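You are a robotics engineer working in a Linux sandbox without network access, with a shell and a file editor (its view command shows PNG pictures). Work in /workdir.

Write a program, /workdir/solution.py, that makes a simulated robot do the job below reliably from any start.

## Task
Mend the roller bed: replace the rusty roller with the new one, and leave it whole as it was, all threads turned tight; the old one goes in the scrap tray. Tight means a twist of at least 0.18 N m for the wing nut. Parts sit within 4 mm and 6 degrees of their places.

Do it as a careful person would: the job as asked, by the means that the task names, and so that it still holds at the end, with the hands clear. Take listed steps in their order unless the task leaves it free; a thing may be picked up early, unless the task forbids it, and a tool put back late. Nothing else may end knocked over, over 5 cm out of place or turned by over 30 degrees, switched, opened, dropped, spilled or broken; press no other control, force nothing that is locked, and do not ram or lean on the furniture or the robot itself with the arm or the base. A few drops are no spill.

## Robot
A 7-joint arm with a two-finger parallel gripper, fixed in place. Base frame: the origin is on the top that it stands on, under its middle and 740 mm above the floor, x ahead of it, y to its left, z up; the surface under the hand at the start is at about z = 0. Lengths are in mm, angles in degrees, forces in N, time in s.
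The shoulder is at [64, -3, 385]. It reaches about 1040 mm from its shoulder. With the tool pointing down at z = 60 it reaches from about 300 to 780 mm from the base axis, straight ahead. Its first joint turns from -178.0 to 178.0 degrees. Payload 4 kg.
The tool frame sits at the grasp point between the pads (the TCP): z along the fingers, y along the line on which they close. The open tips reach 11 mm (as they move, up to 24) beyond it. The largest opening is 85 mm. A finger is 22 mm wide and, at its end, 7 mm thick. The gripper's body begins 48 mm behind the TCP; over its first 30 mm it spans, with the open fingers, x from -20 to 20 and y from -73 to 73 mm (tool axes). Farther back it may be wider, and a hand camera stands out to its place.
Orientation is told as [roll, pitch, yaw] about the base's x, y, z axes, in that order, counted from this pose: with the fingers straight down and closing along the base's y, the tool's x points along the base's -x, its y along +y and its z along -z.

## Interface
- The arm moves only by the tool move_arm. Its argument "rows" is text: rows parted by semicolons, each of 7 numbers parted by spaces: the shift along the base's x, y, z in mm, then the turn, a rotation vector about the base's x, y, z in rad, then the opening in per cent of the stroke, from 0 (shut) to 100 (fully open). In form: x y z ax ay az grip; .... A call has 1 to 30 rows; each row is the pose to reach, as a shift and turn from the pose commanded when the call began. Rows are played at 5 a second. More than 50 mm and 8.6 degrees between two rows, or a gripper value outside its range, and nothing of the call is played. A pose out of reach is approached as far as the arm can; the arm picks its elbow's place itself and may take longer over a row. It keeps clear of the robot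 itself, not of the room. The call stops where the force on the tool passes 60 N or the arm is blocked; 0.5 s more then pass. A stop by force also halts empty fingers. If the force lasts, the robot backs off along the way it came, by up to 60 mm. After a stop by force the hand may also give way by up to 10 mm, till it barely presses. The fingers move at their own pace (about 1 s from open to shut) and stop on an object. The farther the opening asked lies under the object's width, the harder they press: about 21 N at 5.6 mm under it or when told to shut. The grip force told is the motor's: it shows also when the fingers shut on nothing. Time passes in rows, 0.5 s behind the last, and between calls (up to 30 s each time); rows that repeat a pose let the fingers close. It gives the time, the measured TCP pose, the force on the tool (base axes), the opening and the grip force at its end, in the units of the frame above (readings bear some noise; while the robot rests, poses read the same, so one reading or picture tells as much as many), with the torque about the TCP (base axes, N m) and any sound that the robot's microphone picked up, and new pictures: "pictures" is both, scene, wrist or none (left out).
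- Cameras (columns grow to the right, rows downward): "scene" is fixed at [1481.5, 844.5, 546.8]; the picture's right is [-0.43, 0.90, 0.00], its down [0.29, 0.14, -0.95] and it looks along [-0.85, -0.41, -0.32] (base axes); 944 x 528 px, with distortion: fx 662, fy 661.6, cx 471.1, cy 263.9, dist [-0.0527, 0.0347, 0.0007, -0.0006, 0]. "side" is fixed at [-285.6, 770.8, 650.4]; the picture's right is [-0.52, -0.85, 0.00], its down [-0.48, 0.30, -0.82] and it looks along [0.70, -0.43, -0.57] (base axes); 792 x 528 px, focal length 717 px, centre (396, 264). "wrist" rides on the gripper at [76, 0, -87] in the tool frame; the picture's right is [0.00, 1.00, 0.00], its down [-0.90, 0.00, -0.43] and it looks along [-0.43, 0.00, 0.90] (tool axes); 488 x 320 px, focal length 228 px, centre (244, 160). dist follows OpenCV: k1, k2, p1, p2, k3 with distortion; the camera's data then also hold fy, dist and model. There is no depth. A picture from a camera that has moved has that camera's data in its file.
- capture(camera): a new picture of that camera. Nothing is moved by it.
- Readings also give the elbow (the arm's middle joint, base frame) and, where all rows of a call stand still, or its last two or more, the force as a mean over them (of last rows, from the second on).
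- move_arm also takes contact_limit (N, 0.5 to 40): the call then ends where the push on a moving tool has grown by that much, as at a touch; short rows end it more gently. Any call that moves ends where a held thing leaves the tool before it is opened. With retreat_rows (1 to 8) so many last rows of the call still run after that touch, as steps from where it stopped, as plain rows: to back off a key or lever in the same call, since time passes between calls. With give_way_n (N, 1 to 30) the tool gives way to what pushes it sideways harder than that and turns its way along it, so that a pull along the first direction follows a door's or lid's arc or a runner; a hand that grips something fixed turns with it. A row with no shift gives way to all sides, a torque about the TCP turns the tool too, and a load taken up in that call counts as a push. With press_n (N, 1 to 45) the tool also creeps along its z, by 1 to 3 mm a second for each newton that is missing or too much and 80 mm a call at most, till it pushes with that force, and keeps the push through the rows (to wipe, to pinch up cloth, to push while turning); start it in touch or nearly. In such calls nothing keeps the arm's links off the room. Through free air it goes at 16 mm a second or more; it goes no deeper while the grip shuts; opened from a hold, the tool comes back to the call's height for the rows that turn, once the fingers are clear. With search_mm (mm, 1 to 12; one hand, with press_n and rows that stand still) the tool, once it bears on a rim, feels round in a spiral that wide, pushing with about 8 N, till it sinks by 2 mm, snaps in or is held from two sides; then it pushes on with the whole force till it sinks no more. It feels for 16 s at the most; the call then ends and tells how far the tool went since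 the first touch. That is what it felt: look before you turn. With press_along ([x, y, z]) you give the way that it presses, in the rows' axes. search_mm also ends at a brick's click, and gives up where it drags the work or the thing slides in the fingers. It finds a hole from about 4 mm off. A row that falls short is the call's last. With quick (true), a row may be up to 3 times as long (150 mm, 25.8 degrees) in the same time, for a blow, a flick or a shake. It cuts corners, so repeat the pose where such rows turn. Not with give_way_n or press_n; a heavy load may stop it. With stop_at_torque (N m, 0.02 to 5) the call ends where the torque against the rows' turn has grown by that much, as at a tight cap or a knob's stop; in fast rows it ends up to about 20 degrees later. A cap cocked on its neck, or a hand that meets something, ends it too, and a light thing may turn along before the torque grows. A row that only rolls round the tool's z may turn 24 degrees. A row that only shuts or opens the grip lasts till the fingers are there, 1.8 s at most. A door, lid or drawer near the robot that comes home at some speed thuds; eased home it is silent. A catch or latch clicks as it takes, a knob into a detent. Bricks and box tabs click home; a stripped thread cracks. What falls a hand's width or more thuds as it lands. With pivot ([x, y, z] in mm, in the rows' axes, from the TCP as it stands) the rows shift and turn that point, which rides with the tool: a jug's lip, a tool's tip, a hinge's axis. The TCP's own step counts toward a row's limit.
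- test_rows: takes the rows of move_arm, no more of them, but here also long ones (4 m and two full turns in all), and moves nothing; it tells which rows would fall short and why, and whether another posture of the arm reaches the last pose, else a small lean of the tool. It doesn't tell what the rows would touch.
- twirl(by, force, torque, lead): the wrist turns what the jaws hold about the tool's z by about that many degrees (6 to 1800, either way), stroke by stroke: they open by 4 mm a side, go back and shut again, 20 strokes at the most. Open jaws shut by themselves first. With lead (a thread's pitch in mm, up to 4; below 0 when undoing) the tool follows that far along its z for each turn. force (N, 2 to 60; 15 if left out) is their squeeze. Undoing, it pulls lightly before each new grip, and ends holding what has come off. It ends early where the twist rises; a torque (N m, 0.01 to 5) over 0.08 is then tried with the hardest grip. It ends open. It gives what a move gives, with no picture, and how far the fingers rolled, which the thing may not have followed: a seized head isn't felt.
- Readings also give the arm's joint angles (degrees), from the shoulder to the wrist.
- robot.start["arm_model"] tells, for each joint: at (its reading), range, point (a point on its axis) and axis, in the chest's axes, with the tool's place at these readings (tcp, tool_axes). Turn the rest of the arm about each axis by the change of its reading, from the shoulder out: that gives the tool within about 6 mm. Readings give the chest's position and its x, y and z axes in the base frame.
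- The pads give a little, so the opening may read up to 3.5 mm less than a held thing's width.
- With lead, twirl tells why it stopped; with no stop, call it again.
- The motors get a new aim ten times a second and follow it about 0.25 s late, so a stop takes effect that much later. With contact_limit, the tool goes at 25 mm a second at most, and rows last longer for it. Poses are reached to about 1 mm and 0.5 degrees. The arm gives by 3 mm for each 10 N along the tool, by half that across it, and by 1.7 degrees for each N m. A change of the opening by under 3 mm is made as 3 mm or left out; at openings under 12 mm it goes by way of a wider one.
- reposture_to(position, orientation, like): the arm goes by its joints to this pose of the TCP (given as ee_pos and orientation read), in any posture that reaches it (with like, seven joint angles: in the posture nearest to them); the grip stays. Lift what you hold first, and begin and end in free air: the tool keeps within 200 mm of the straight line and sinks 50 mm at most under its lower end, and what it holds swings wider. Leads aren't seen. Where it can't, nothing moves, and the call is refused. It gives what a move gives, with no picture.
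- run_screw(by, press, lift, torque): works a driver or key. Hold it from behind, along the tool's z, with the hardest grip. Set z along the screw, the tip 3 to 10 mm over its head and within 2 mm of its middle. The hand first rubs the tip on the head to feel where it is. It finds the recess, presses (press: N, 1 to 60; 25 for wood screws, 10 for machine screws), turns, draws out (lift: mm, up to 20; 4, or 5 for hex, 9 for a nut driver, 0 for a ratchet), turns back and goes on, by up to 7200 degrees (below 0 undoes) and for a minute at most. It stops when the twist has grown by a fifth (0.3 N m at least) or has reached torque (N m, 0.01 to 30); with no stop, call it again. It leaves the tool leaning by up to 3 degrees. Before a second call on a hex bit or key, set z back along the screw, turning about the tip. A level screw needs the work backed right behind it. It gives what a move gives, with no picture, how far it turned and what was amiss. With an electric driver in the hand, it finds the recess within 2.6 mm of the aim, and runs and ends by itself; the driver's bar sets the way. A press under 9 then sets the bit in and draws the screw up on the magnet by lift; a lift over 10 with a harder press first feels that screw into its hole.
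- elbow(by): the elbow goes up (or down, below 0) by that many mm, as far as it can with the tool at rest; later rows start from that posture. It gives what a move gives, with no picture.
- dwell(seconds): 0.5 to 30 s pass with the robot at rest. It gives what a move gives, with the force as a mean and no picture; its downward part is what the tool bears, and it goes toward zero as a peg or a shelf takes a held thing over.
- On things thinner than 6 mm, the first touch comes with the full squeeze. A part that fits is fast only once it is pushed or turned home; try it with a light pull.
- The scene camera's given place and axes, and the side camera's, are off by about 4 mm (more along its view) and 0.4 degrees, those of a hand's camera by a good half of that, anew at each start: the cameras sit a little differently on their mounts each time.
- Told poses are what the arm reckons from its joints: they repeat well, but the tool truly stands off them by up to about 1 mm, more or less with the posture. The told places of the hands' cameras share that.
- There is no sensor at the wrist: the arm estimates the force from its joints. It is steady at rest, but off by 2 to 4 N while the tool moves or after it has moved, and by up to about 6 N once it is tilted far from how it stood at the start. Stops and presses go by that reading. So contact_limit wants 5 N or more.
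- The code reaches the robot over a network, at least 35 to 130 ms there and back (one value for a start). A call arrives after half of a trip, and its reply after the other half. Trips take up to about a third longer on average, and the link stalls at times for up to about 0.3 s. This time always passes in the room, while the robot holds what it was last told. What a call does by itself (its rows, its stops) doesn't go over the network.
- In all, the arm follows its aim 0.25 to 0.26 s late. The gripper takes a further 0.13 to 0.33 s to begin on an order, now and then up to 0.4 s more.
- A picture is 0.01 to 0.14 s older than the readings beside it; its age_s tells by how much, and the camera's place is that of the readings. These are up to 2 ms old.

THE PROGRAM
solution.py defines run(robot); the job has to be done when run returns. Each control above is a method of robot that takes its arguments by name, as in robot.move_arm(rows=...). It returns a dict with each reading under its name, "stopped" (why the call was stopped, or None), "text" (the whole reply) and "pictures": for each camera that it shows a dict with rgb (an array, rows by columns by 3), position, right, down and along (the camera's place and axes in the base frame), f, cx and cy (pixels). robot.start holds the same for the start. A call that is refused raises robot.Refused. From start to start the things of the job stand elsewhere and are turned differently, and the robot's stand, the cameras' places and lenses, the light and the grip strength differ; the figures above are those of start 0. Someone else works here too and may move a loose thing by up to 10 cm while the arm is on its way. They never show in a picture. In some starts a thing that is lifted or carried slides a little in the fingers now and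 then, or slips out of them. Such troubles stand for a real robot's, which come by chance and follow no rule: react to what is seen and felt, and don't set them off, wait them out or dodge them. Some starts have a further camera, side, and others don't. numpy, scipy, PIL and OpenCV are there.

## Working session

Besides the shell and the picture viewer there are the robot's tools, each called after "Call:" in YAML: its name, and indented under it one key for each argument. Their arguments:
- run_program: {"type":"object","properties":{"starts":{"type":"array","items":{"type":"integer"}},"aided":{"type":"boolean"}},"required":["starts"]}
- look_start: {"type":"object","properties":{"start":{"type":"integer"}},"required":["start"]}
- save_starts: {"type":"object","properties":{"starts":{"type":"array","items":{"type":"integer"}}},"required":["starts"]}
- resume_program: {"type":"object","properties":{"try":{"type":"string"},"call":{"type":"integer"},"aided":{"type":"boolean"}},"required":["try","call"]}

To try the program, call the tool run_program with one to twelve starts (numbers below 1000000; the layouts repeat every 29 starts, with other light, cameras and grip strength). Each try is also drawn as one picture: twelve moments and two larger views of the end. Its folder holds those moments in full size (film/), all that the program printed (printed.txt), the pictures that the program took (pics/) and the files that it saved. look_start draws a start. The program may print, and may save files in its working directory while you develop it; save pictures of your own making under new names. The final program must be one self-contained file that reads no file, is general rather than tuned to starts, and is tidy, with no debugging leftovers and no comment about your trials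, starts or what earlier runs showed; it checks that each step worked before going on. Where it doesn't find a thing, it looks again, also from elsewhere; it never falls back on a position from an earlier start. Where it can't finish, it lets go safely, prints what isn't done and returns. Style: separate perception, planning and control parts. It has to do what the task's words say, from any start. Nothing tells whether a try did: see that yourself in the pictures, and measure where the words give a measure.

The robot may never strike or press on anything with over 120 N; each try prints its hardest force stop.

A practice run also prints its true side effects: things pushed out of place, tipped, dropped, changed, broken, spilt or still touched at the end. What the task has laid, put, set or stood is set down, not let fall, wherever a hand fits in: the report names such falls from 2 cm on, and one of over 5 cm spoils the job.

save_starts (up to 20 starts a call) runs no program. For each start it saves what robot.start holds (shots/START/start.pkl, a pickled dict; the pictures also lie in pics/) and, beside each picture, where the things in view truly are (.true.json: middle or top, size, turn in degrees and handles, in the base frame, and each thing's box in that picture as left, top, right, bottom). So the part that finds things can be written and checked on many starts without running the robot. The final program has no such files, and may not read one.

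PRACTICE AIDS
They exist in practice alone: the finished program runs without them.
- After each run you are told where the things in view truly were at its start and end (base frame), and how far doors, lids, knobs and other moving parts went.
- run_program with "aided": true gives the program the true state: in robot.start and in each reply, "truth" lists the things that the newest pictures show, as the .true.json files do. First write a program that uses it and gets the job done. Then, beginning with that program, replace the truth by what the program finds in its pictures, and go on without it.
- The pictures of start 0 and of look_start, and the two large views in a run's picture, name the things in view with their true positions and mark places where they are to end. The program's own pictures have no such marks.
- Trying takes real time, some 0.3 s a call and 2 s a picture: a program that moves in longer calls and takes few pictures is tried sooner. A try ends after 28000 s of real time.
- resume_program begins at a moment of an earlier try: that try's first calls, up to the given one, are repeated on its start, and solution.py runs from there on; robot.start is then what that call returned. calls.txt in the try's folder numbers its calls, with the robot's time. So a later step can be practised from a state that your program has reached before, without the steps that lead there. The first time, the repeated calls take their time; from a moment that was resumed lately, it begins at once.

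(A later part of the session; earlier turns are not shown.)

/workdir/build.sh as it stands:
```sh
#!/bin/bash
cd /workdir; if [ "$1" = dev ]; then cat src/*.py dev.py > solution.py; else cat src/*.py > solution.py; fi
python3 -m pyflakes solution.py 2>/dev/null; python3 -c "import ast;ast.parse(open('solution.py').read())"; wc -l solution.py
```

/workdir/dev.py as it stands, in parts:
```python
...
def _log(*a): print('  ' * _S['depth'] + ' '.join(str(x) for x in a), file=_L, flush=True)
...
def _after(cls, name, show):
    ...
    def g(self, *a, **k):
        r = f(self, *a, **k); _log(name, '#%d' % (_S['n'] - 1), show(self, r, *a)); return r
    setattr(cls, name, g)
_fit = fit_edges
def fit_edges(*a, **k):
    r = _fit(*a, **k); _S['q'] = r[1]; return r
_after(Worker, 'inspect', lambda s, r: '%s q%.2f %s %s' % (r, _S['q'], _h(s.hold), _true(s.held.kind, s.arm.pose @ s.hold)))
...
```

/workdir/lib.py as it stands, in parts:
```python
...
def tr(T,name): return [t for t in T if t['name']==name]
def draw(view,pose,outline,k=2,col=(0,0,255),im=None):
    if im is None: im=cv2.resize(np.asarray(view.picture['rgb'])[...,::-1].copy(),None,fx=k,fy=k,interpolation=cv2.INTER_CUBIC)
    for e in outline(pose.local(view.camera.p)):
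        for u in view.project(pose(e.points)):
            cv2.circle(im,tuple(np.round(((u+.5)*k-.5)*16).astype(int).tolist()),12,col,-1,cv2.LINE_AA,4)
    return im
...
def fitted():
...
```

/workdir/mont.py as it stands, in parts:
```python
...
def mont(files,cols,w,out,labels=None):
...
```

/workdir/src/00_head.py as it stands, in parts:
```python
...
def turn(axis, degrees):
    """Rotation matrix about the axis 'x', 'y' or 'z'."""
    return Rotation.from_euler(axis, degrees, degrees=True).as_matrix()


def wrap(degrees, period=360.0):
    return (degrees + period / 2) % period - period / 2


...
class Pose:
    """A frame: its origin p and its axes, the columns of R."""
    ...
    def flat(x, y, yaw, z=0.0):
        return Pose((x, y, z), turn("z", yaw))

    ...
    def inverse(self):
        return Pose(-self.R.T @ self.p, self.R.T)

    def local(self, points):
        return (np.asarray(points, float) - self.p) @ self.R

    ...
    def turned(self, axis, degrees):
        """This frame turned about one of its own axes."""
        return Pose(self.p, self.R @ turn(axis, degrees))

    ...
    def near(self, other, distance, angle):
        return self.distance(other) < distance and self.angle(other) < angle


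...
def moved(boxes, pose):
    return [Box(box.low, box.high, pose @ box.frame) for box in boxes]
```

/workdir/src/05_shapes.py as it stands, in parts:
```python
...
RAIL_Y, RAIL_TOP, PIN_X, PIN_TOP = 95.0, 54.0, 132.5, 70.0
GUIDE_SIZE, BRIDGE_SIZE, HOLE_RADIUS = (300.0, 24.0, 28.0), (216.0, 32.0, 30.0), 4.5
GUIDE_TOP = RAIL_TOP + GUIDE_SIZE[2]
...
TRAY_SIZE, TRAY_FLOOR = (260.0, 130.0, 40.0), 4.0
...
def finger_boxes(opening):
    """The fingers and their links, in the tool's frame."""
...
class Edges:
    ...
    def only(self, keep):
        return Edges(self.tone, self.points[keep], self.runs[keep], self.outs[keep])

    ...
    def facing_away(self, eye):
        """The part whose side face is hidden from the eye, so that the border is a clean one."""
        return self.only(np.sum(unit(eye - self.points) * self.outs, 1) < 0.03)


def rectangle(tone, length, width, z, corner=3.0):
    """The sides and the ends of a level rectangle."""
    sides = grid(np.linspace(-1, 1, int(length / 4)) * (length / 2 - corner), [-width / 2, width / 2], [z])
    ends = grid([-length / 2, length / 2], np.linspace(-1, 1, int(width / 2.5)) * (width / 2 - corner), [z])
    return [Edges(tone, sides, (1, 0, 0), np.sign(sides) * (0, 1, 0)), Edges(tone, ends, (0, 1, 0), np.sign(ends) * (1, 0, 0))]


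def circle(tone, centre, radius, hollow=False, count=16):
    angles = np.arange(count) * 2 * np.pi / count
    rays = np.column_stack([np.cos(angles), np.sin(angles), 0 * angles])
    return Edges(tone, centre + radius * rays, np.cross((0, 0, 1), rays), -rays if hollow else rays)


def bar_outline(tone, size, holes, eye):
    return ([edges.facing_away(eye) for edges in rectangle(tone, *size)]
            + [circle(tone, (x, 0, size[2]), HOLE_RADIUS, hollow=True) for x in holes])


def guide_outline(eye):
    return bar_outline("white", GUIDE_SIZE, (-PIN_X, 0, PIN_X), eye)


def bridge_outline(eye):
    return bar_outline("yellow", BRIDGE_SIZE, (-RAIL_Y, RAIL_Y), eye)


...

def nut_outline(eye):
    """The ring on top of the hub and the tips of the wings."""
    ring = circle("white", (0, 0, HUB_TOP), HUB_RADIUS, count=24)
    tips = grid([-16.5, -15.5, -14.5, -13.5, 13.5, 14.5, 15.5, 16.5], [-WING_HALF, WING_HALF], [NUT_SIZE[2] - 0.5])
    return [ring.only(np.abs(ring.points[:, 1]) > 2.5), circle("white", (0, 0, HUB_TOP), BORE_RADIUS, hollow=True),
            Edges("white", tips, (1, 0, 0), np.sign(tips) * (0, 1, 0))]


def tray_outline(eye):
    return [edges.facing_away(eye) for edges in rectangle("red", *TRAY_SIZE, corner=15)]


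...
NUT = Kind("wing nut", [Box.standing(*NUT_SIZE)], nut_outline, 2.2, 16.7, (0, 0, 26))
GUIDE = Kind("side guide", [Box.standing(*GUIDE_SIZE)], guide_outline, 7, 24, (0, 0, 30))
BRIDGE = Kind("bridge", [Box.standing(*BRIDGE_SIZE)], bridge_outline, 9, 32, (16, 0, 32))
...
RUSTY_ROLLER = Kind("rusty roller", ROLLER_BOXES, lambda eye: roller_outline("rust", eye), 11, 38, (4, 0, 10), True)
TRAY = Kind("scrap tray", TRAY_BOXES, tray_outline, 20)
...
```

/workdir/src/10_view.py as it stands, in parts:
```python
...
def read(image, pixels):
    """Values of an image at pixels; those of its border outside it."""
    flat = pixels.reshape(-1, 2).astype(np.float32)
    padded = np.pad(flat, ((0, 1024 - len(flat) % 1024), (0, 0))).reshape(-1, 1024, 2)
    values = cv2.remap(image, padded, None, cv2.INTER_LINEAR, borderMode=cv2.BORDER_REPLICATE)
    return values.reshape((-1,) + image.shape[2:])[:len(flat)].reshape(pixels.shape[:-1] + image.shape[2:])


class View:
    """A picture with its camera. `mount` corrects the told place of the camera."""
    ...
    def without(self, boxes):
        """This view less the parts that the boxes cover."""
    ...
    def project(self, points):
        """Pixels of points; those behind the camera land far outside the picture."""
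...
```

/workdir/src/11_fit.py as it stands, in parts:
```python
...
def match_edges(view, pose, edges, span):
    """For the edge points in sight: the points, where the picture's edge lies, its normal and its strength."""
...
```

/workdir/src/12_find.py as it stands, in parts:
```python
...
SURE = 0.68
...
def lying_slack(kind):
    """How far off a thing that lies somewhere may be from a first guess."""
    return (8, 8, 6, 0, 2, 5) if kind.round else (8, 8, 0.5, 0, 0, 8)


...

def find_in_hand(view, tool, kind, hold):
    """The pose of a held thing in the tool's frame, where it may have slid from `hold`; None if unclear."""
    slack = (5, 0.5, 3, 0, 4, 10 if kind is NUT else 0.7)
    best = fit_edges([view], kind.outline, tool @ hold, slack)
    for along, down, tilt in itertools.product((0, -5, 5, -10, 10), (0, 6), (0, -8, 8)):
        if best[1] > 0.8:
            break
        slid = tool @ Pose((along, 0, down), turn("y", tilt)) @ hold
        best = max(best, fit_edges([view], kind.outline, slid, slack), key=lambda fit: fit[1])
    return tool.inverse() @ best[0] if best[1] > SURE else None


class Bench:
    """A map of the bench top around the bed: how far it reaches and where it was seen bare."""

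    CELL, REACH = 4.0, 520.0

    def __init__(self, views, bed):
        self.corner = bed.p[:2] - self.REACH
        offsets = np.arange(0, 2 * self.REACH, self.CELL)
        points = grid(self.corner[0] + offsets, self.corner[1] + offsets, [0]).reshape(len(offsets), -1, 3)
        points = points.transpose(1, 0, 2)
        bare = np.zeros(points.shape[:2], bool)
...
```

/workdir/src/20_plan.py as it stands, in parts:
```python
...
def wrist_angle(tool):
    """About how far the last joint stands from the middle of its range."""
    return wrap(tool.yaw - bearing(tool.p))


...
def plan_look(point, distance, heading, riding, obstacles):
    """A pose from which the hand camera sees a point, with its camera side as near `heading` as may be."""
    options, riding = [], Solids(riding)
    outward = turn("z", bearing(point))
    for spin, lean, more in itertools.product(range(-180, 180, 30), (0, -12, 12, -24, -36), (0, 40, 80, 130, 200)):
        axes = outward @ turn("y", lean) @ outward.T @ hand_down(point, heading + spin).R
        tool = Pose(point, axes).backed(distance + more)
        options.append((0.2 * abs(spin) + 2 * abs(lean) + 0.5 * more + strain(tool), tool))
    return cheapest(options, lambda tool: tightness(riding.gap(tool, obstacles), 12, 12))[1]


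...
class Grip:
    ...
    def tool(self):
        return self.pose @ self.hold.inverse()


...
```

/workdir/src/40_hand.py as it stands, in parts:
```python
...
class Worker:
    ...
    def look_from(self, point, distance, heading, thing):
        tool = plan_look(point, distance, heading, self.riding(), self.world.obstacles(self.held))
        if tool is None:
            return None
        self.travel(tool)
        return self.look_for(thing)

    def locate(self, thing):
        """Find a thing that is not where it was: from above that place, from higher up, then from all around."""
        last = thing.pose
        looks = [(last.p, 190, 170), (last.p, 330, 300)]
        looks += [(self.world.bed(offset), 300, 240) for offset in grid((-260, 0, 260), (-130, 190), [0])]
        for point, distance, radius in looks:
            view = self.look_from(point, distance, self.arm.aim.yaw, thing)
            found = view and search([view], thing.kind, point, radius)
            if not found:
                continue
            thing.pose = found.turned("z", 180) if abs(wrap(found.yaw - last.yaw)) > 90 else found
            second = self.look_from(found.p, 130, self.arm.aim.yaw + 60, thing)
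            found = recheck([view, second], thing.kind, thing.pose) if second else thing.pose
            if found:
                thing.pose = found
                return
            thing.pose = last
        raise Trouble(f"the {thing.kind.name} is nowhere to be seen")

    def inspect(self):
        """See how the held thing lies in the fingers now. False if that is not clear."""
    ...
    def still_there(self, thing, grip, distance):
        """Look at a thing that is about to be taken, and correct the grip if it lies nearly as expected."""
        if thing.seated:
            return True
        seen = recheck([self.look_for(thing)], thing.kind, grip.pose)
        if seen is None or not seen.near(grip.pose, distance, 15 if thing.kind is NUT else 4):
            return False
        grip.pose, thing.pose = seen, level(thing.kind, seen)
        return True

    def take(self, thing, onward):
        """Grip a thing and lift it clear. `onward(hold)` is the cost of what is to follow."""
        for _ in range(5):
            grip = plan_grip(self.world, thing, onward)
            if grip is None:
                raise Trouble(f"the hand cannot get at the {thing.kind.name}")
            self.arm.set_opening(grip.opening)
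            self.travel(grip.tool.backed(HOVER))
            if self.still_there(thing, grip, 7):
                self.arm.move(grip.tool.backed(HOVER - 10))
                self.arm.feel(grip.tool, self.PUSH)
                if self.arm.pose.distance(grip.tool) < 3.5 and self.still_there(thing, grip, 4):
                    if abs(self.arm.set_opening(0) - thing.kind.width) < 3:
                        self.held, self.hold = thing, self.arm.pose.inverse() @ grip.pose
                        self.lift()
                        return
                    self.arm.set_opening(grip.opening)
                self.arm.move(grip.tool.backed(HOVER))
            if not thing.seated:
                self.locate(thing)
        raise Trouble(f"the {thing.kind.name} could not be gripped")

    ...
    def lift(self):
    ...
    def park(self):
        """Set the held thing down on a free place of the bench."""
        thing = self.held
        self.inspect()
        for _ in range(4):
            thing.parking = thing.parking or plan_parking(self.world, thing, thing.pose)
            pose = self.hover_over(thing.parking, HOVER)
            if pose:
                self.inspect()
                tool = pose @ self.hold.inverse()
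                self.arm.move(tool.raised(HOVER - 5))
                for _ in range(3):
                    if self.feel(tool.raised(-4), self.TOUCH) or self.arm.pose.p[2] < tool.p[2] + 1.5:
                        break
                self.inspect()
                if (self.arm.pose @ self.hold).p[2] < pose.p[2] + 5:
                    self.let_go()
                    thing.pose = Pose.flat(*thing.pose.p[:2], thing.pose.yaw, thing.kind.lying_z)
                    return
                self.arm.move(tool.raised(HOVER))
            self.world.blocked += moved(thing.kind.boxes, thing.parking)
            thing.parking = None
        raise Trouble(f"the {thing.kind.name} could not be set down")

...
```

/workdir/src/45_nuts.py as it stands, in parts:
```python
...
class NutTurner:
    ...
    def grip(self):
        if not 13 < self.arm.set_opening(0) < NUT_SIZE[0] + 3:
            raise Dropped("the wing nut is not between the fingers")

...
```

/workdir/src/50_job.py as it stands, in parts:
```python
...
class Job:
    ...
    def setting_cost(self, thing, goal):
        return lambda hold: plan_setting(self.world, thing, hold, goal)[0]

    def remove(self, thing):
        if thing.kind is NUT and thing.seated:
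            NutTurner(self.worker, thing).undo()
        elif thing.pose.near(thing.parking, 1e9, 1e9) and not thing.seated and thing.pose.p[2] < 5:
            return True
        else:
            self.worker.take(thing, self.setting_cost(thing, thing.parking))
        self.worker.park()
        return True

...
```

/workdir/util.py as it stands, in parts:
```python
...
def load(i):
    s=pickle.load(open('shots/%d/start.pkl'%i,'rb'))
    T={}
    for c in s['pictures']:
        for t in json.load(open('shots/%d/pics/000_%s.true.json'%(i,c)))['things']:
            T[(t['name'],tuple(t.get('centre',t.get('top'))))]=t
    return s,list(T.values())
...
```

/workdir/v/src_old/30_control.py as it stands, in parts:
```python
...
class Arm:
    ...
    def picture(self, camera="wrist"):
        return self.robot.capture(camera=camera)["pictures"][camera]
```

```bash
cd /workdir; ls runs/015_start0/pics | tr '\n' ' '; cat mont.py; cat util.py | head -40; python3 - <<'E'
import pickle
L=pickle.load(open('runs/015_start0/looks.pkl','rb'))
print([l['n'] for l in L])
print(L[-8]['truth'])
E
```

```text
000_scene.json 000_scene.png 000_side.json 000_side.png 000_wrist.json 000_wrist.png 005_wrist.json 005_wrist.png 009_wrist.json 009_wrist.png 012_wrist.json 012_wrist.png 016_wrist.json 016_wrist.png 020_wrist.json 020_wrist.png 023_wrist.json 023_wrist.png 028_wrist.json 028_wrist.png 122_wrist.json 122_wrist.png 125_wrist.json 125_wrist.png 129_wrist.json 129_wrist.png 136_wrist.json 136_wrist.png 220_wrist.json 220_wrist.png 223_wrist.json 223_wrist.png 227_wrist.json 227_wrist.png 237_wrist.json 237_wrist.png 241_wrist.json 241_wrist.png 244_wrist.json 244_wrist.png 255_wrist.json 255_wrist.png 258_wrist.json 258_wrist.png 261_wrist.json 261_wrist.png 273_wrist.json 273_wrist.png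 276_wrist.json 276_wrist.png 279_wrist.json 279_wrist.png 290_wrist.json 290_wrist.png 294_wrist.json 294_wrist.png 297_wrist.json 297_wrist.png 299_wrist.json 299_wrist.png 302_wrist.json 302_wrist.png 304_wrist.json 304_wrist.png 307_wrist.json 307_wrist.png 310_wrist.json 310_wrist.png 312_wrist.json 312_wrist.png 315_wrist.json 315_wrist.png 316_wrist.json 316_wrist.png 319_wrist.json 319_wrist.png 323_wrist.json 323_wrist.png import cv2,numpy as np,sys
def mont(files,cols,w,out,labels=None):
    ims=[]
    for i,f in enumerate(files):
        im=cv2.imread(f) if isinstance(f,str) else f
        if im is None: im=np.zeros((100,150,3),np.uint8)
        h=int(w*im.shape[0]/im.shape[1])
        im=cv2.resize(im,(w,h),interpolation=cv2.INTER_AREA if w<im.shape[1] else cv2.INTER_CUBIC)
        if labels: cv2.putText(im,str(labels[i]),(5,20),0,0.7,(0,255,255),2)
        ims.append(im)
    H=max(i.shape[0] for i in ims)
    ims=[np.pad(i,((0,H-i.shape[0]),(0,0),(0,0))) for i in ims]
    while len(ims)%cols: ims.append(np.zeros_like(ims[0]))
    cv2.imwrite(out,np.vstack([np.hstack(ims[i:i+cols]) for i in range(0,len(ims),cols)]))
import json,pickle,numpy as np,cv2
def load(i):
    s=pickle.load(open('shots/%d/start.pkl'%i,'rb'))
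    T={}
    for c in s['pictures']:
        for t in json.load(open('shots/%d/pics/000_%s.true.json'%(i,c)))['things']:
            T[(t['name'],tuple(t.get('centre',t.get('top'))))]=t
    return s,list(T.values())
def proj(p,P):
    P=np.asarray(P,float); d=P-np.asarray(p['position'])
    x=d@np.asarray(p['right']);y=d@np.asarray(p['down']);z=d@np.asarray(p['along'])
    z=np.where(z>1,z,np.nan)
    x=x/z;y=y/z
    if 'dist' in p:
        k1,k2,p1,p2,k3=p['dist'][:5]; r2=x*x+y*y
        g=1+k1*r2+k2*r2*r2+k3*r2**3
        x,y=x*g+2*p1*x*y+p2*(r2+2*x*x),y*g+p1*(r2+2*y*y)+2*p2*x*y
    return np.stack([p['cx']+p['f']*x,p['cy']+p.get('fy',p['f'])*y],-1)
def ortho(p,c,yaw,z,xr,yr,res):
    a=np.radians(yaw);u=np.array([np.cos(a),np.sin(a),0]);v=np.array([-np.sin(a),np.cos(a),0])
    X,Y=np.meshgrid(np.arange(xr[0],xr[1],res),np.arange(yr[1],yr[0],-res))
    P=np.array([c[0],c[1],z])+X[...,None]*u+Y[...,None]*v
    q=np.nan_to_num(proj(p,P),nan=-10).astype(np.float32)
    return cv2.remap(p['rgb'],q[...,0],q[...,1],cv2.INTER_LINEAR)
[4, 7, 10, 13, 16, 18, 22, 97, 100, 103, 109, 184, 187, 190, 200, 203, 206, 216, 219, 222, 233, 236, 239, 249, 253, 256, 258, 261, 263, 265, 268, 270, 273, 274, 277, 280]
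[{'name': 'roller', 'centre': [546.0, 380.0, 47.0], 'size': [38.0, 200.0, 38.0], 'yaw': 180.0, 'tilt': 0, 'foot_top_z': [28.0, 66.0]}, {'name': 'roller', 'centre': [482.0, 380.0, 47.0], 'size': [38.0, 200.0, 38.0], 'yaw': 180.0, 'tilt': 0, 'foot_top_z': [28.0, 66.0]}, {'name': 'new roller', 'centre': [683.0, 360.0, 27.0], 'size': [38.0, 200.0, 38.0], 'yaw': 180.0, 'tilt': 8, 'foot_top_z': [6.0, 48.0]}, {'name': 'roller', 'centre': [354.0, 380.0, 47.0], 'size': [38.0, 200.0, 38.0], 'yaw': 180.0, 'tilt': 0, 'foot_top_z': [28.0, 66.0]}, {'name': 'side guide', 'centre': [253.0, 359.0, 14.0], 'size': [300.0, 24.0, 28.0], 'yaw': -98.0, 'tilt': 0, 'foot_top_z': [0.0, 28.0]}, {'name': 'side guide', 'centre': [414.0, 192.0, 14.0], 'size': [300.0, 24.0, 28.0], 'yaw': -180.0, 'tilt': 0, 'foot_top_z': [0.0, 28.0]}, {'name': 'gauge bridge', 'centre': [711.0, 208.0, 15.0], 'size': [32.0, 216.0, 30.0], 'yaw': 98.0, 'tilt': 0, 'foot_top_z': [0.0, 30.0]}, {'name': 'wing nut', 'centre': [121.0, 504.0, 11.0], 'size': [40.0, 17.0, 22.0], 'yaw': 176.0, 'tilt': 0, 'foot_top_z': [0.0, 22.0]}, {'name': 'wing nut', 'centre': [196.0, 504.0, 11.0], 'size': [40.0, 17.0, 22.0], 'yaw': 154.0, 'tilt': 0, 'foot_top_z': [0.0, 22.0]}, {'name': 'rusty roller', 'centre': [190.0, 566.0, 290.0], 'size': [38.0, 200.0, 38.0], 'yaw': -178.0, 'tilt': 0, 'foot_top_z': [271.0, 310.0]}, {'name': 'bed scrap', 'top': [128.0, 301.0, 4.0], 'size': [124.0, 254.0], 'yaw': -178.0}, {'name': 'scrap tray', 'centre': [128.0, 301.0, 20.0], 'size': [130.0, 260.0, 40.0], 'yaw': -178.0, 'tilt': 0, 'foot_top_z': [0.0, 40.0]}]
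```

```bash
cd /workdir; cat >> lib.py <<'E'
def looks(run):
    d=glob.glob('/workdir/runs/%s*'%run)[0]
    L=pickle.load(open(d+'/looks.pkl','rb'))
    F=sorted(glob.glob(d+'/pics/*_wrist.png'),key=lambda f:int(os.path.basename(f).split('_')[0]))
    F=[f for f in F if not os.path.basename(f).startswith('000')]
    F=F[len(F)-len(L):] if len(F)>len(L) else F
    for l,f in zip(L,F):
        l['file']=f; l['T']=Pose(*l['tool'])
    return {l['n']:l for l in L}
def lview(l,mask=True,mount=None):
    pic=dict(l['pic'],rgb=cv2.imread(l['file'])[...,::-1])
    v=View(pic,l['mount'] if mount is None else mount); v.picture=pic
    return v.without(moved(finger_boxes(l['width']),l['T'])) if mask else v
E
cat > t12.py <<'E'
from lib import *
L=looks('015_start0')
ims=[]
tray=Pose.flat(128,301,92)
for n in (253,256,258,261):
    v=lview(L[n]); im=draw(v,tray,tray_outline,k=2)
    ims.append(im); print(n,L[n]['T'].p,fit_edges([v],tray_outline,tray,lying_slack(TRAY))[1])
mont.mont(ims,2,700,'v/a.png')
E
python3 t12.py
```

```text
253 [128.1 305.9  78.5] 0.6625
256 [127.8 301.8 190.4] 0.5
258 [127.1 302.2 330.2] 0.1753846153846154
261 [188.7 250.1 300.8] 0.2409288824383164
```

View /workdir/v/a.png

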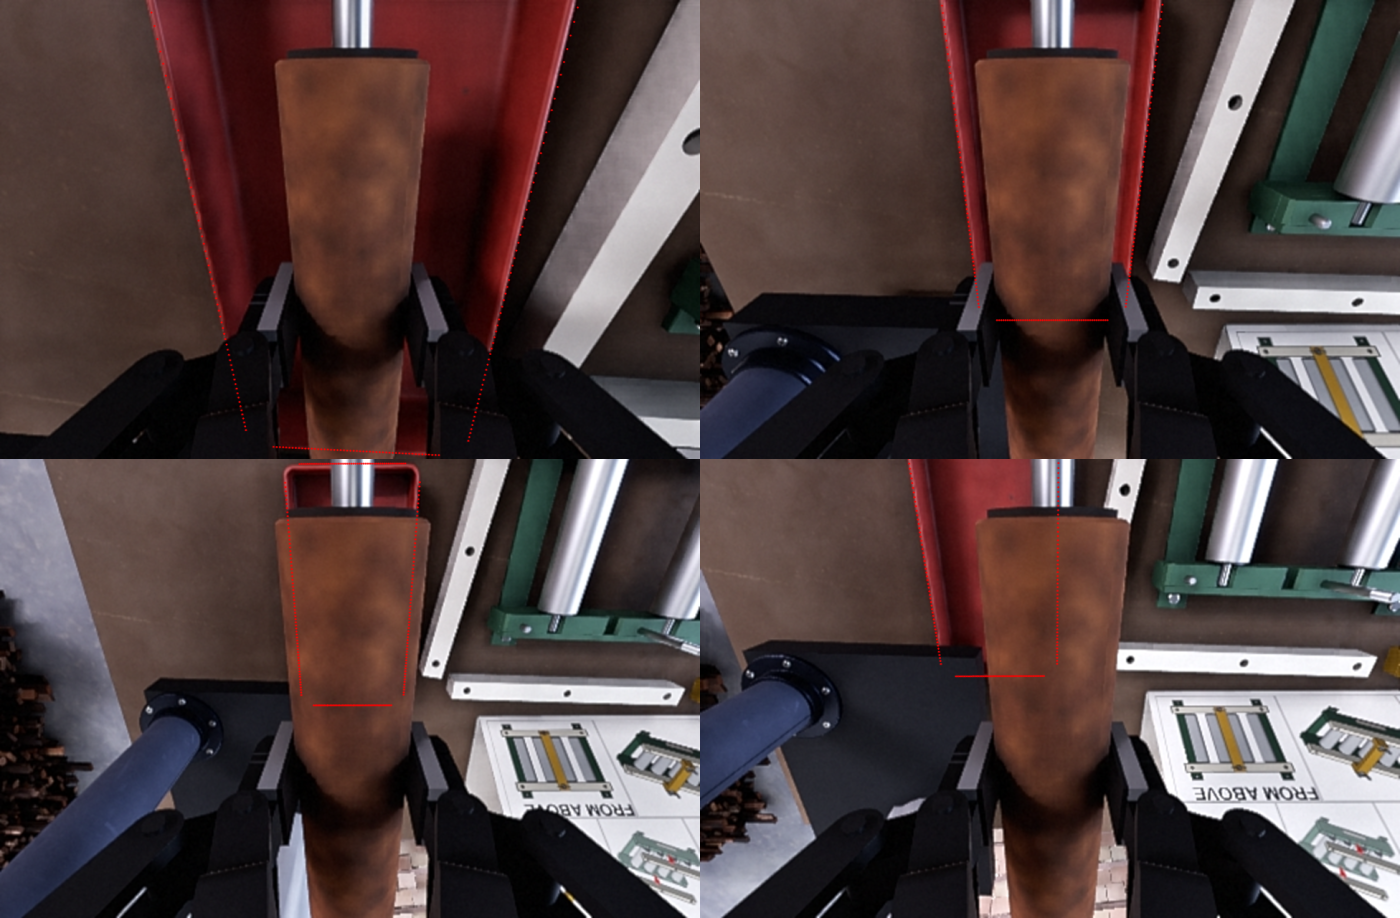

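```bash
cd /workdir; cat > t12.py <<'E'
from lib import *
L=looks('015_start0')
ims=[]
for n in (22,97,100,103,109,184,187,190):
    l=L[n]; v=lview(l)
    T=[t for t in tr(l['truth'],'wing nut')]; t=min(T,key=lambda t:np.linalg.norm(t['centre']-l['T'].p))
    p=Pose.flat(*t['centre'][:2],t['yaw'],t['centre'][2]-11)
    print(n,l['T'].p,t['centre'],t['yaw'],t['tilt'],l['width'])
    k=7
    im=cv2.resize(v.picture['rgb'][...,::-1].copy(),None,fx=k,fy=k,interpolation=cv2.INTER_CUBIC)
    im=(255*(im/255.)**0.6).astype(np.uint8)
    im=draw(v,p,nut_outline,k=k,im=im)
    c=(v.project(p((0,0,12)))*k).astype(int)
    ims.append(im[c[1]-280:c[1]+240,c[0]-190:c[0]+190])
mont.mont(ims,4,380,'v/a.png')
E
python3 t12.py
```

```text
22 [449.2 284.6 183.5] [450.0, 285.0, 123.0] -180.0 0 50.4
97 [449.2 284.1 164.8] [449.0, 284.0, 149.0] -77.0 0 15.7
100 [197.8 503.3  71.2] [197.0, 503.0, 55.0] 157.0 0 15.7
103 [196.4 503.6  26.5] [196.0, 504.0, 11.0] 154.0 0 15.7
109 [449.5 474.5 183.7] [450.0, 475.0, 123.0] -180.0 0 50.0
184 [450.1 474.2 164.4] [450.0, 474.0, 149.0] -63.0 1 15.7
187 [117.9 503.4  71.3] [118.0, 503.0, 55.0] 156.0 1 15.7
190 [124.6 505.4  27.8] [122.0, 505.0, 12.0] 176.0 8 15.7
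```

View /workdir/v/a.png

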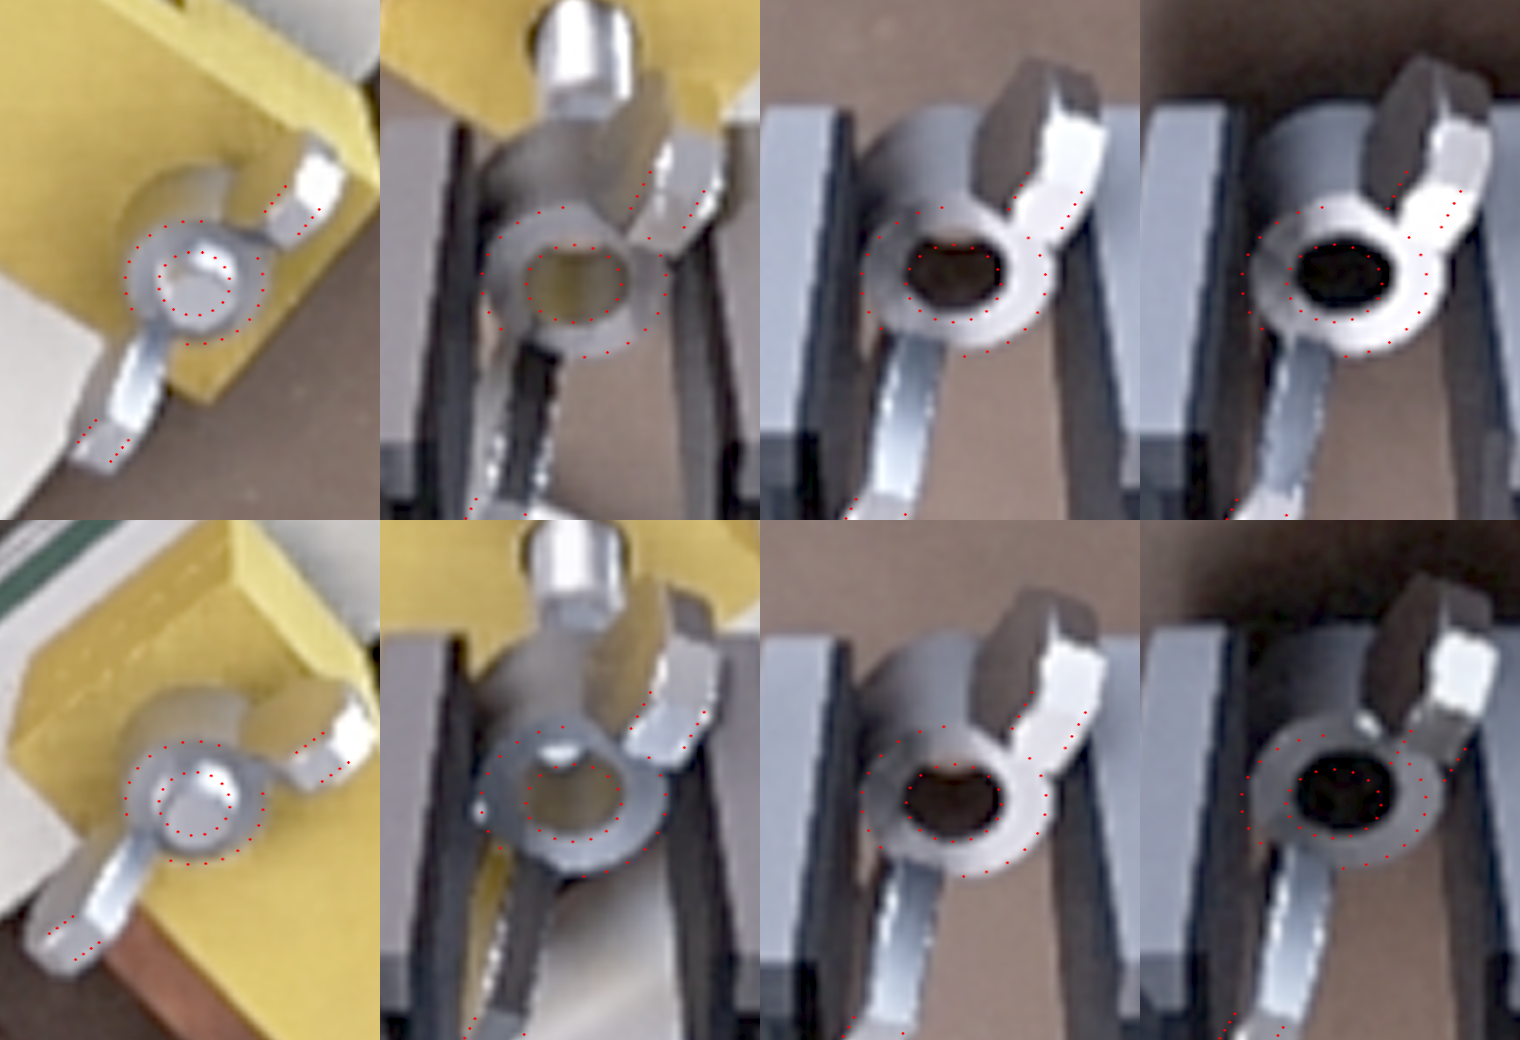

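```bash
cd /workdir; cat > t12.py <<'E'
from lib import *
L=looks('015_start0')
ims=[]
for n,kind in ((200,BRIDGE),(206,BRIDGE),(216,GUIDE),(222,GUIDE),(249,RUSTY_ROLLER),(277,RUSTY_ROLLER)):
    l=L[n]; v=lview(l)
    p0=l['T']@Pose(*l['hold'])
    t=time.time()
    p,q=fit_edges([v],kind.outline,p0,(5,.5,3,0,4,.7))
    print(n,q,time.time()-t)
    for e in kind.outline(p.local(v.camera.p)):
        pts,found,nrm,s=match_edges(v,p,e,2)
        if len(pts): print('   ',len(pts),np.round(np.sum((found-v.project(p(pts)))*nrm,1)[::max(1,len(pts)//16)],1),s.mean().round(2))
    im=draw(v,p,kind.outline,k=2)
    im[cv2.resize(v.clear,None,fx=2,fy=2)<.5,1]+=50
    ims.append(im[:,250:726])
mont.mont(ims,3,476,'v/a.png')
E
python3 t12.py
```

```text
200 0.71875 0.013031721115112305
    60 [ 0.1  0.2  0.2 -0.2  0.  -0.3  0.   0.2 -0.1 -0.9  0.3  0.3  0.1 -0.
 -0.   0.1  0.1  0.1 -0.2 -0.7] 1.0
    16 [ 0.1 -0.1 -1.  -1.  -1.5 -2.  -2.5 -2.5  1.8 -2.5 -2.5 -2.  -1.5 -1.
 -0.6  0.4] 0.85
206 0.71875 0.014554738998413086
    60 [-0.2  0.1  0.   0.   0.3  0.1  0.2 -0.1 -0.1 -0.1  0.3  0.  -0.1 -0.2
 -0.1 -0.1  0.1  0.  -0.   0.3] 1.0
    16 [ 1.   0.9 -1.  -2.5 -2.  -1.  -0.1 -0.   0.1  0.3 -0.2 -0.9 -1.6 -2.
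 -2.5 -2.5] 0.73
216 0.6924342105263157 0.01668572425842285
    55 [-0.3  0.2 -0.  -0.3  0.1 -0.   0.1 -0.  -0.1  0.1 -0.   0.3 -0.   0.1
 -2.2  0.   0.1 -0.4 -0.8] 0.94
    16 [-2.5 -2.  -2.2 -2.  -1.4 -1.  -0.1  0.1  0.  -0.  -0.2 -0.7 -1.2 -1.7
 -2.  -2.5] 1.0
222 0.75 0.010915279388427734
    57 [-0.4  0.3  0.  -0.   0.1 -0.3  0.1 -0.1  0.1 -0.4  0.1 -0.   0.4  0.
 -0.3 -0.2  0.5 -0.2  0. ] 1.0
    16 [ 0.1  0.  -0.2 -0.9 -1.9 -2.2 -2.2 -2.1 -2.5 -2.1 -2.1 -1.8 -1.  -0.5
 -0.   0.1] 1.0
249 0.9074074074074074 0.016202926635742188
    18 [-0.5 -0.6 -0.4  0.1  0.1  0.2  0.5  1.   0.4  0.2 -0.7 -0.1 -0.5 -0.9
 -0.3  0.  -0.4  0.3] 0.57
    18 [-0.2  0.  -0.1  0.1  0.2 -0.   0.3  0.4 -0.3  0.4 -0.3 -0.1  0.2  0.1
 -0.4 -0.1 -0.1  0.3] 0.66
    12 [-0.9 -0.2 -0.2 -0.3  0.3  0.3  0.4 -0.5 -0.3 -0.   0.   0.2] 0.57
277 0.6944444444444445 0.01068425178527832
    18 [ 0.1 -0.4 -0.1 -0.3 -0.  -0.3 -0.4 -0.5 -0.2  0.7  0.4  0.3 -0.  -0.2
 -0.1 -0.3 -1.  -0.9] 0.26
    18 [-0.1 -0.3 -0.   0.  -0.7 -0.2 -0.6 -1.4 -2.2  2.5  0.5 -0.  -0.1 -0.4
 -0.  -0.4  0.   0.1] 0.25
    12 [-1.   0.1 -0.2 -0.4  0.   0.   0.1  0.   0.3  0.2 -0.1 -0.5] 0.56
```

View /workdir/v/a.png

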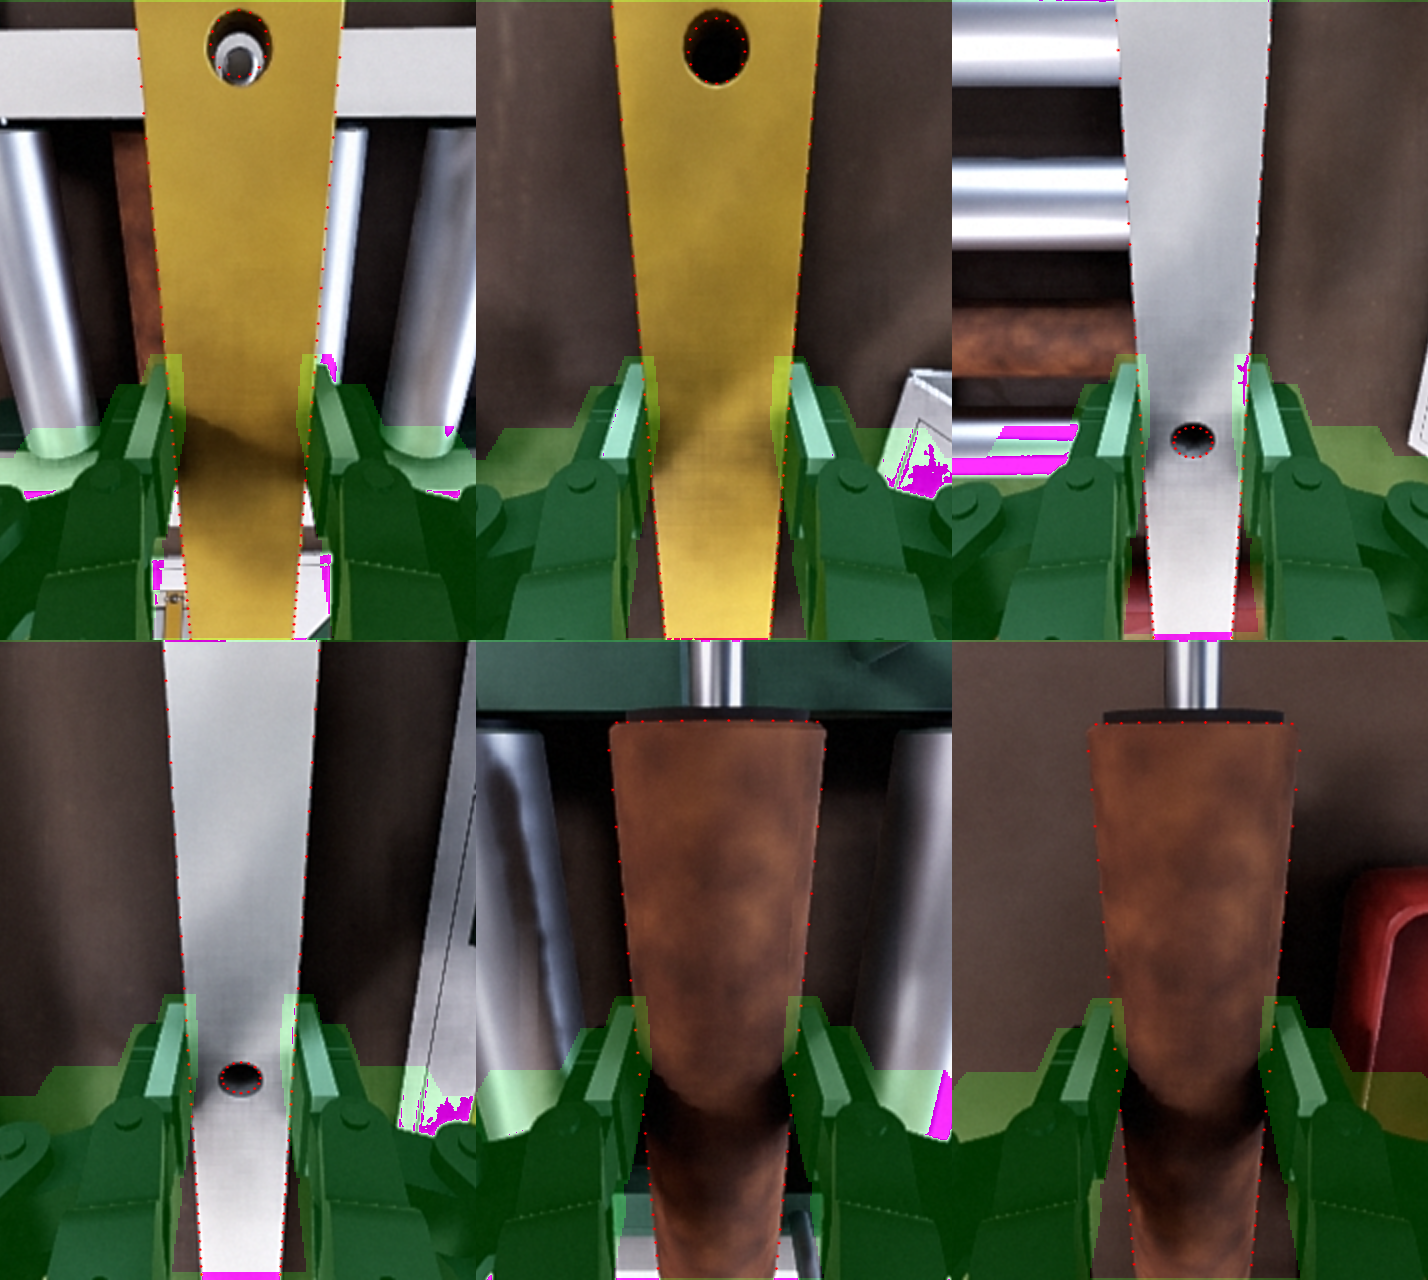

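```bash
cd /workdir; cat > t12.py <<'E'
from lib import *
L=looks('015_start0')
for n,tone,size,holes in ((203,'yellow',BRIDGE_SIZE,(-95,95)),(206,'yellow',BRIDGE_SIZE,(-95,95)),(219,'white',GUIDE_SIZE,(0,)),(222,'white',GUIDE_SIZE,(0,)),(239,'white',GUIDE_SIZE,(0,))):
    l=L[n]; v=lview(l)
    p0=l['T']@Pose(*l['hold'])
    for r in (4.8,5.0,5.2,5.4,5.6):
        HOLE_RADIUS=r
        ol=lambda eye:[e.facing_away(eye) for e in rectangle(tone,*size)]+[circle(tone,(x,0,size[2]),r,hollow=True) for x in holes]
        p,q=fit_edges([v],ol,p0,(5,.5,3,0,4,.7))
        for e in ol(p.local(v.camera.p))[2:]:
            pts,found,nrm,s=match_edges(v,p,e,2)
            if len(pts):
                m=np.sum((found-v.project(p(pts)))*nrm,1); print(n,r,round(q,2),m.mean().round(2),m.std().round(2),(l['T'].inverse()@p).p.round(2),end=' | ')
        print()
E
python3 t12.py
```

```text
203 4.8 0.84 -1.03 0.37 [-15.86   0.49  33.15] | 
203 5.0 1.0 -0.4 0.36 [-16.03   0.49  33.17] | 
203 5.2 1.0 0.3 0.34 [-15.94   0.49  33.12] | 
203 5.4 0.9 0.88 0.71 [-15.65   0.49  33.16] | 
203 5.6 0.77 1.16 0.91 [-15.44   0.49  33.17] | 
206 4.8 0.94 -0.73 0.38 [-16.04   0.57  32.45] | 
206 5.0 1.0 -0.1 0.26 [-15.95   0.57  32.47] | 
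206 5.2 1.0 0.56 0.31 [-16.03   0.57  32.48] | 
206 5.4 0.78 1.09 0.9 [-16.39   0.57  32.47] | 
206 5.6 0.69 1.42 1.07 [-16.63   0.57  32.47] | 
219 4.8 0.97 -0.67 0.53 [ 0.36  0.74 31.05] | 
219 5.0 1.0 -0.32 0.17 [ 0.05  0.73 30.98] | 
219 5.2 1.0 0.03 0.16 [-0.05  0.73 31.08] | 
219 5.4 1.0 0.4 0.2 [-0.08  0.74 31.16] | 
219 5.6 0.97 0.81 0.32 [ 0.1   0.74 31.1 ] | 
222 4.8 1.0 -0.67 0.41 [ 0.22  0.42 31.  ] | 
222 5.0 1.0 -0.31 0.2 [-0.04  0.41 30.96] | 
222 5.2 1.0 0.05 0.18 [-0.1   0.4  31.06] | 
222 5.4 1.0 0.43 0.22 [-0.12  0.41 31.11] | 
222 5.6 0.88 0.78 0.58 [-0.54  0.41 31.03] | 
239 4.8 1.0 -0.69 0.5 [-0.06 -0.26 29.87] | 
239 5.0 1.0 -0.31 0.15 [-0.35 -0.27 29.82] | 
239 5.2 1.0 0.04 0.1 [-0.54 -0.28 30.  ] | 
239 5.4 1.0 0.38 0.12 [-0.63 -0.28 30.13] | 
239 5.6 0.91 0.8 0.5 [-0.96 -0.28 30.04] | 
```

```bash
cd /workdir; python3 - <<'E'
import re
def sub(f,a,b):
    s=open(f).read(); assert s.count(a)==1,(f,a,s.count(a)); open(f,'w').write(s.replace(a,b))
f='src/05_shapes.py'
sub(f,"GUIDE_SIZE, BRIDGE_SIZE, HOLE_RADIUS = (300.0, 24.0, 28.0), (216.0, 32.0, 30.0), 4.5","GUIDE_SIZE, BRIDGE_SIZE = (300.0, 24.0, 28.0), (216.0, 32.0, 30.0)\nPIN_HOLE_RADIUS, STUD_HOLE_RADIUS = 4.5, 5.15")
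sub(f,"[circle(tone, (x, 0, size[2]), HOLE_RADIUS, hollow=True) for x in holes])","[circle(tone, (x, 0, size[2]), radius, hollow=True) for x, radius in holes])")
sub(f,'bar_outline("white", GUIDE_SIZE, (-PIN_X, 0, PIN_X), eye)','bar_outline("white", GUIDE_SIZE, [(-PIN_X, PIN_HOLE_RADIUS), (0, STUD_HOLE_RADIUS), (PIN_X, PIN_HOLE_RADIUS)], eye)')
sub(f,'bar_outline("yellow", BRIDGE_SIZE, (-RAIL_Y, RAIL_Y), eye)','bar_outline("yellow", BRIDGE_SIZE, [(-RAIL_Y, STUD_HOLE_RADIUS), (RAIL_Y, STUD_HOLE_RADIUS)], eye)')
sub(f,'''    return [edges.facing_away(eye) for edges in rectangle("red", *TRAY_SIZE, corner=15)]''','''    return [edges.only(way * edges.outs.sum(1) > 0).facing_away(eye)
            for edges in rectangle("red", *TRAY_SIZE, corner=15) for way in (-1, 1)]''')
s=open(f).read()
a=s.index('def nut_outline'); b=s.index('def tray_outline')
s=s[:a]+s[a:b].replace('"white"','"steel"')+s[b:]
open(f,'w').write(s)

f='src/12_find.py'
s=open(f).read()
a=s.index('def find_in_hand'); b=s.index('class Bench')
s=s[:a]+'''def find_in_hand(view, tool, kind, hold):
    """The pose of a held thing in the tool's frame, where it may have slid from `hold`; None if unclear.

    A nut is too small to show its height or tilt, so only its place and turn are fitted.
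    """
    if kind is NUT:
        slack, starts = (3, 0.5, 0, 0, 0, 10), [hold.turned("z", yaw) for yaw in (0, -22, 22)]
    else:
        slack = (5, 0.5, 3, 0, 4, 0.7)
        starts = [Pose((along, 0, down), turn("y", tilt)) @ hold
                  for along, down, tilt in itertools.product((0, -5, 5, -10, 10), (0, 6), (0, -8, 8))]
    best, most = None, SURE
    for start in starts:
        pose, quality = fit_edges([view], kind.outline, tool @ start, slack)
        if quality > most:
            best, most = tool.inverse() @ pose, quality
        if most > 0.85:
            break
    return best


'''+s[b:]
open(f,'w').write(s)

f='src/20_plan.py'
sub(f,"0.2 * abs(spin) + 2 * abs(lean)","0.2 * abs(wrap(spin, 180)) + 0.02 * abs(wrist_angle(tool)) + 2 * abs(lean)")
sub(f,"with its camera side as near `heading` as may be","with the hand as near in line with `heading` as may be")

f='src/40_hand.py'
sub(f,"view = self.look_from(point, distance, self.arm.aim.yaw, thing)","view = self.look_from(point, distance, last.yaw + 90, thing)")
sub(f,"second = self.look_from(found.p, 130, self.arm.aim.yaw + 60, thing)","second = self.look_from(found.p, 130, found.yaw + 60, thing)")
sub(f,"""                        self.lift()
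""","""                        self.inspect()
                        self.lift()
""")
sub(f,"if (self.arm.pose @ self.hold).p[2] < pose.p[2] + 5:","if (self.arm.pose @ self.hold).p[2] < pose.p[2] + (10 if thing.kind is NUT else 5):")
sub(f,"""        if seen is None or not seen.near(grip.pose, distance, 15 if thing.kind is NUT else 4):
            return False
""","""        if seen is None or not seen.near(grip.pose, distance, 15 if thing.kind is NUT else 4):
            return False
""")
f='src/50_job.py'
sub(f,"""        elif thing.pose.near(thing.parking, 1e9, 1e9) and not thing.seated and thing.pose.p[2] < 5:
            return True
        else:
            self.worker.take(thing, self.setting_cost(thing, thing.parking))
""","""        else:
            self.worker.take(thing, self.setting_cost(thing, thing.parking))
""")
E
python3 - <<'E'
s=open('/workdir/dev.py').read()
s=s.replace("    r = _fit(*a, **k); _S['q'] = r[1]; return r","    r = _fit(*a, **k); _S['q'] = max(r[1], _S.get('q', 0)); return r")
s=s.replace("        r = f(self, *a, **k); _log(name,","        _S['q'] = 0; r = f(self, *a, **k); _log(name,")
open('/workdir/dev.py','w').write(s)
E
./build.sh dev
```

```text
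1658 solution.py
```

Call:
run_program:
  starts: [0]
  aided: true

```text
start 0: the program ran to its end; ended at 904 s after 528 calls; force stops 0; side effects: none; picture: runs/016_start0/film.png
truly, at the start (base frame, mm): roller middle [546.0, 380.0, 47.0], turned 180.0 degrees; roller middle [482.0, 380.0, 47.0], turned 180.0 degrees; new roller middle [683.0, 360.0, 27.0], turned 180.0 degrees; roller middle [354.0, 380.0, 47.0], turned 180.0 degrees; side guide middle [450.0, 475.0, 68.0], turned -180.0 degrees; side guide middle [450.0, 285.0, 68.0], turned -180.0 degrees; gauge bridge middle [450.0, 380.0, 97.0], turned -180.0 degrees; wing nut middle [450.0, 475.0, 123.0], turned -180.0 degrees; wing nut middle [450.0, 285.0, 123.0], turned -180.0 degrees; rusty roller middle [418.0, 380.0, 47.0], turned 180.0 degrees; bed scrap top [128.0, 301.0, 4.0], turned -178.0 degrees; scrap tray middle [128.0, 301.0, 20.0], turned -178.0 degrees; leaflet middle [530.0, 53.0, 133.0], turned -178.0 degrees
truly, at the end (base frame, mm): roller middle [546.0, 380.0, 47.0], turned 180.0 degrees; roller middle [482.0, 380.0, 47.0], turned 180.0 degrees; new roller middle [417.0, 381.0, 47.0], turned -180.0 degrees; roller middle [354.0, 380.0, 47.0], turned 180.0 degrees; side guide middle [450.0, 476.0, 68.0], turned 180.0 degrees; side guide middle [450.0, 285.0, 68.0], turned 180.0 degrees; gauge bridge middle [449.0, 381.0, 97.0], turned 180.0 degrees; wing nut middle [450.0, 475.0, 123.0], turned -80.0 degrees; wing nut middle [450.0, 285.0, 123.0], turned -94.0 degrees; rusty roller middle [129.0, 301.0, 23.0], turned -178.0 degrees; bed scrap top [128.0, 301.0, 4.0], turned -178.0 degrees
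The roller bed is mended.
 calls 529 t 904.4
```

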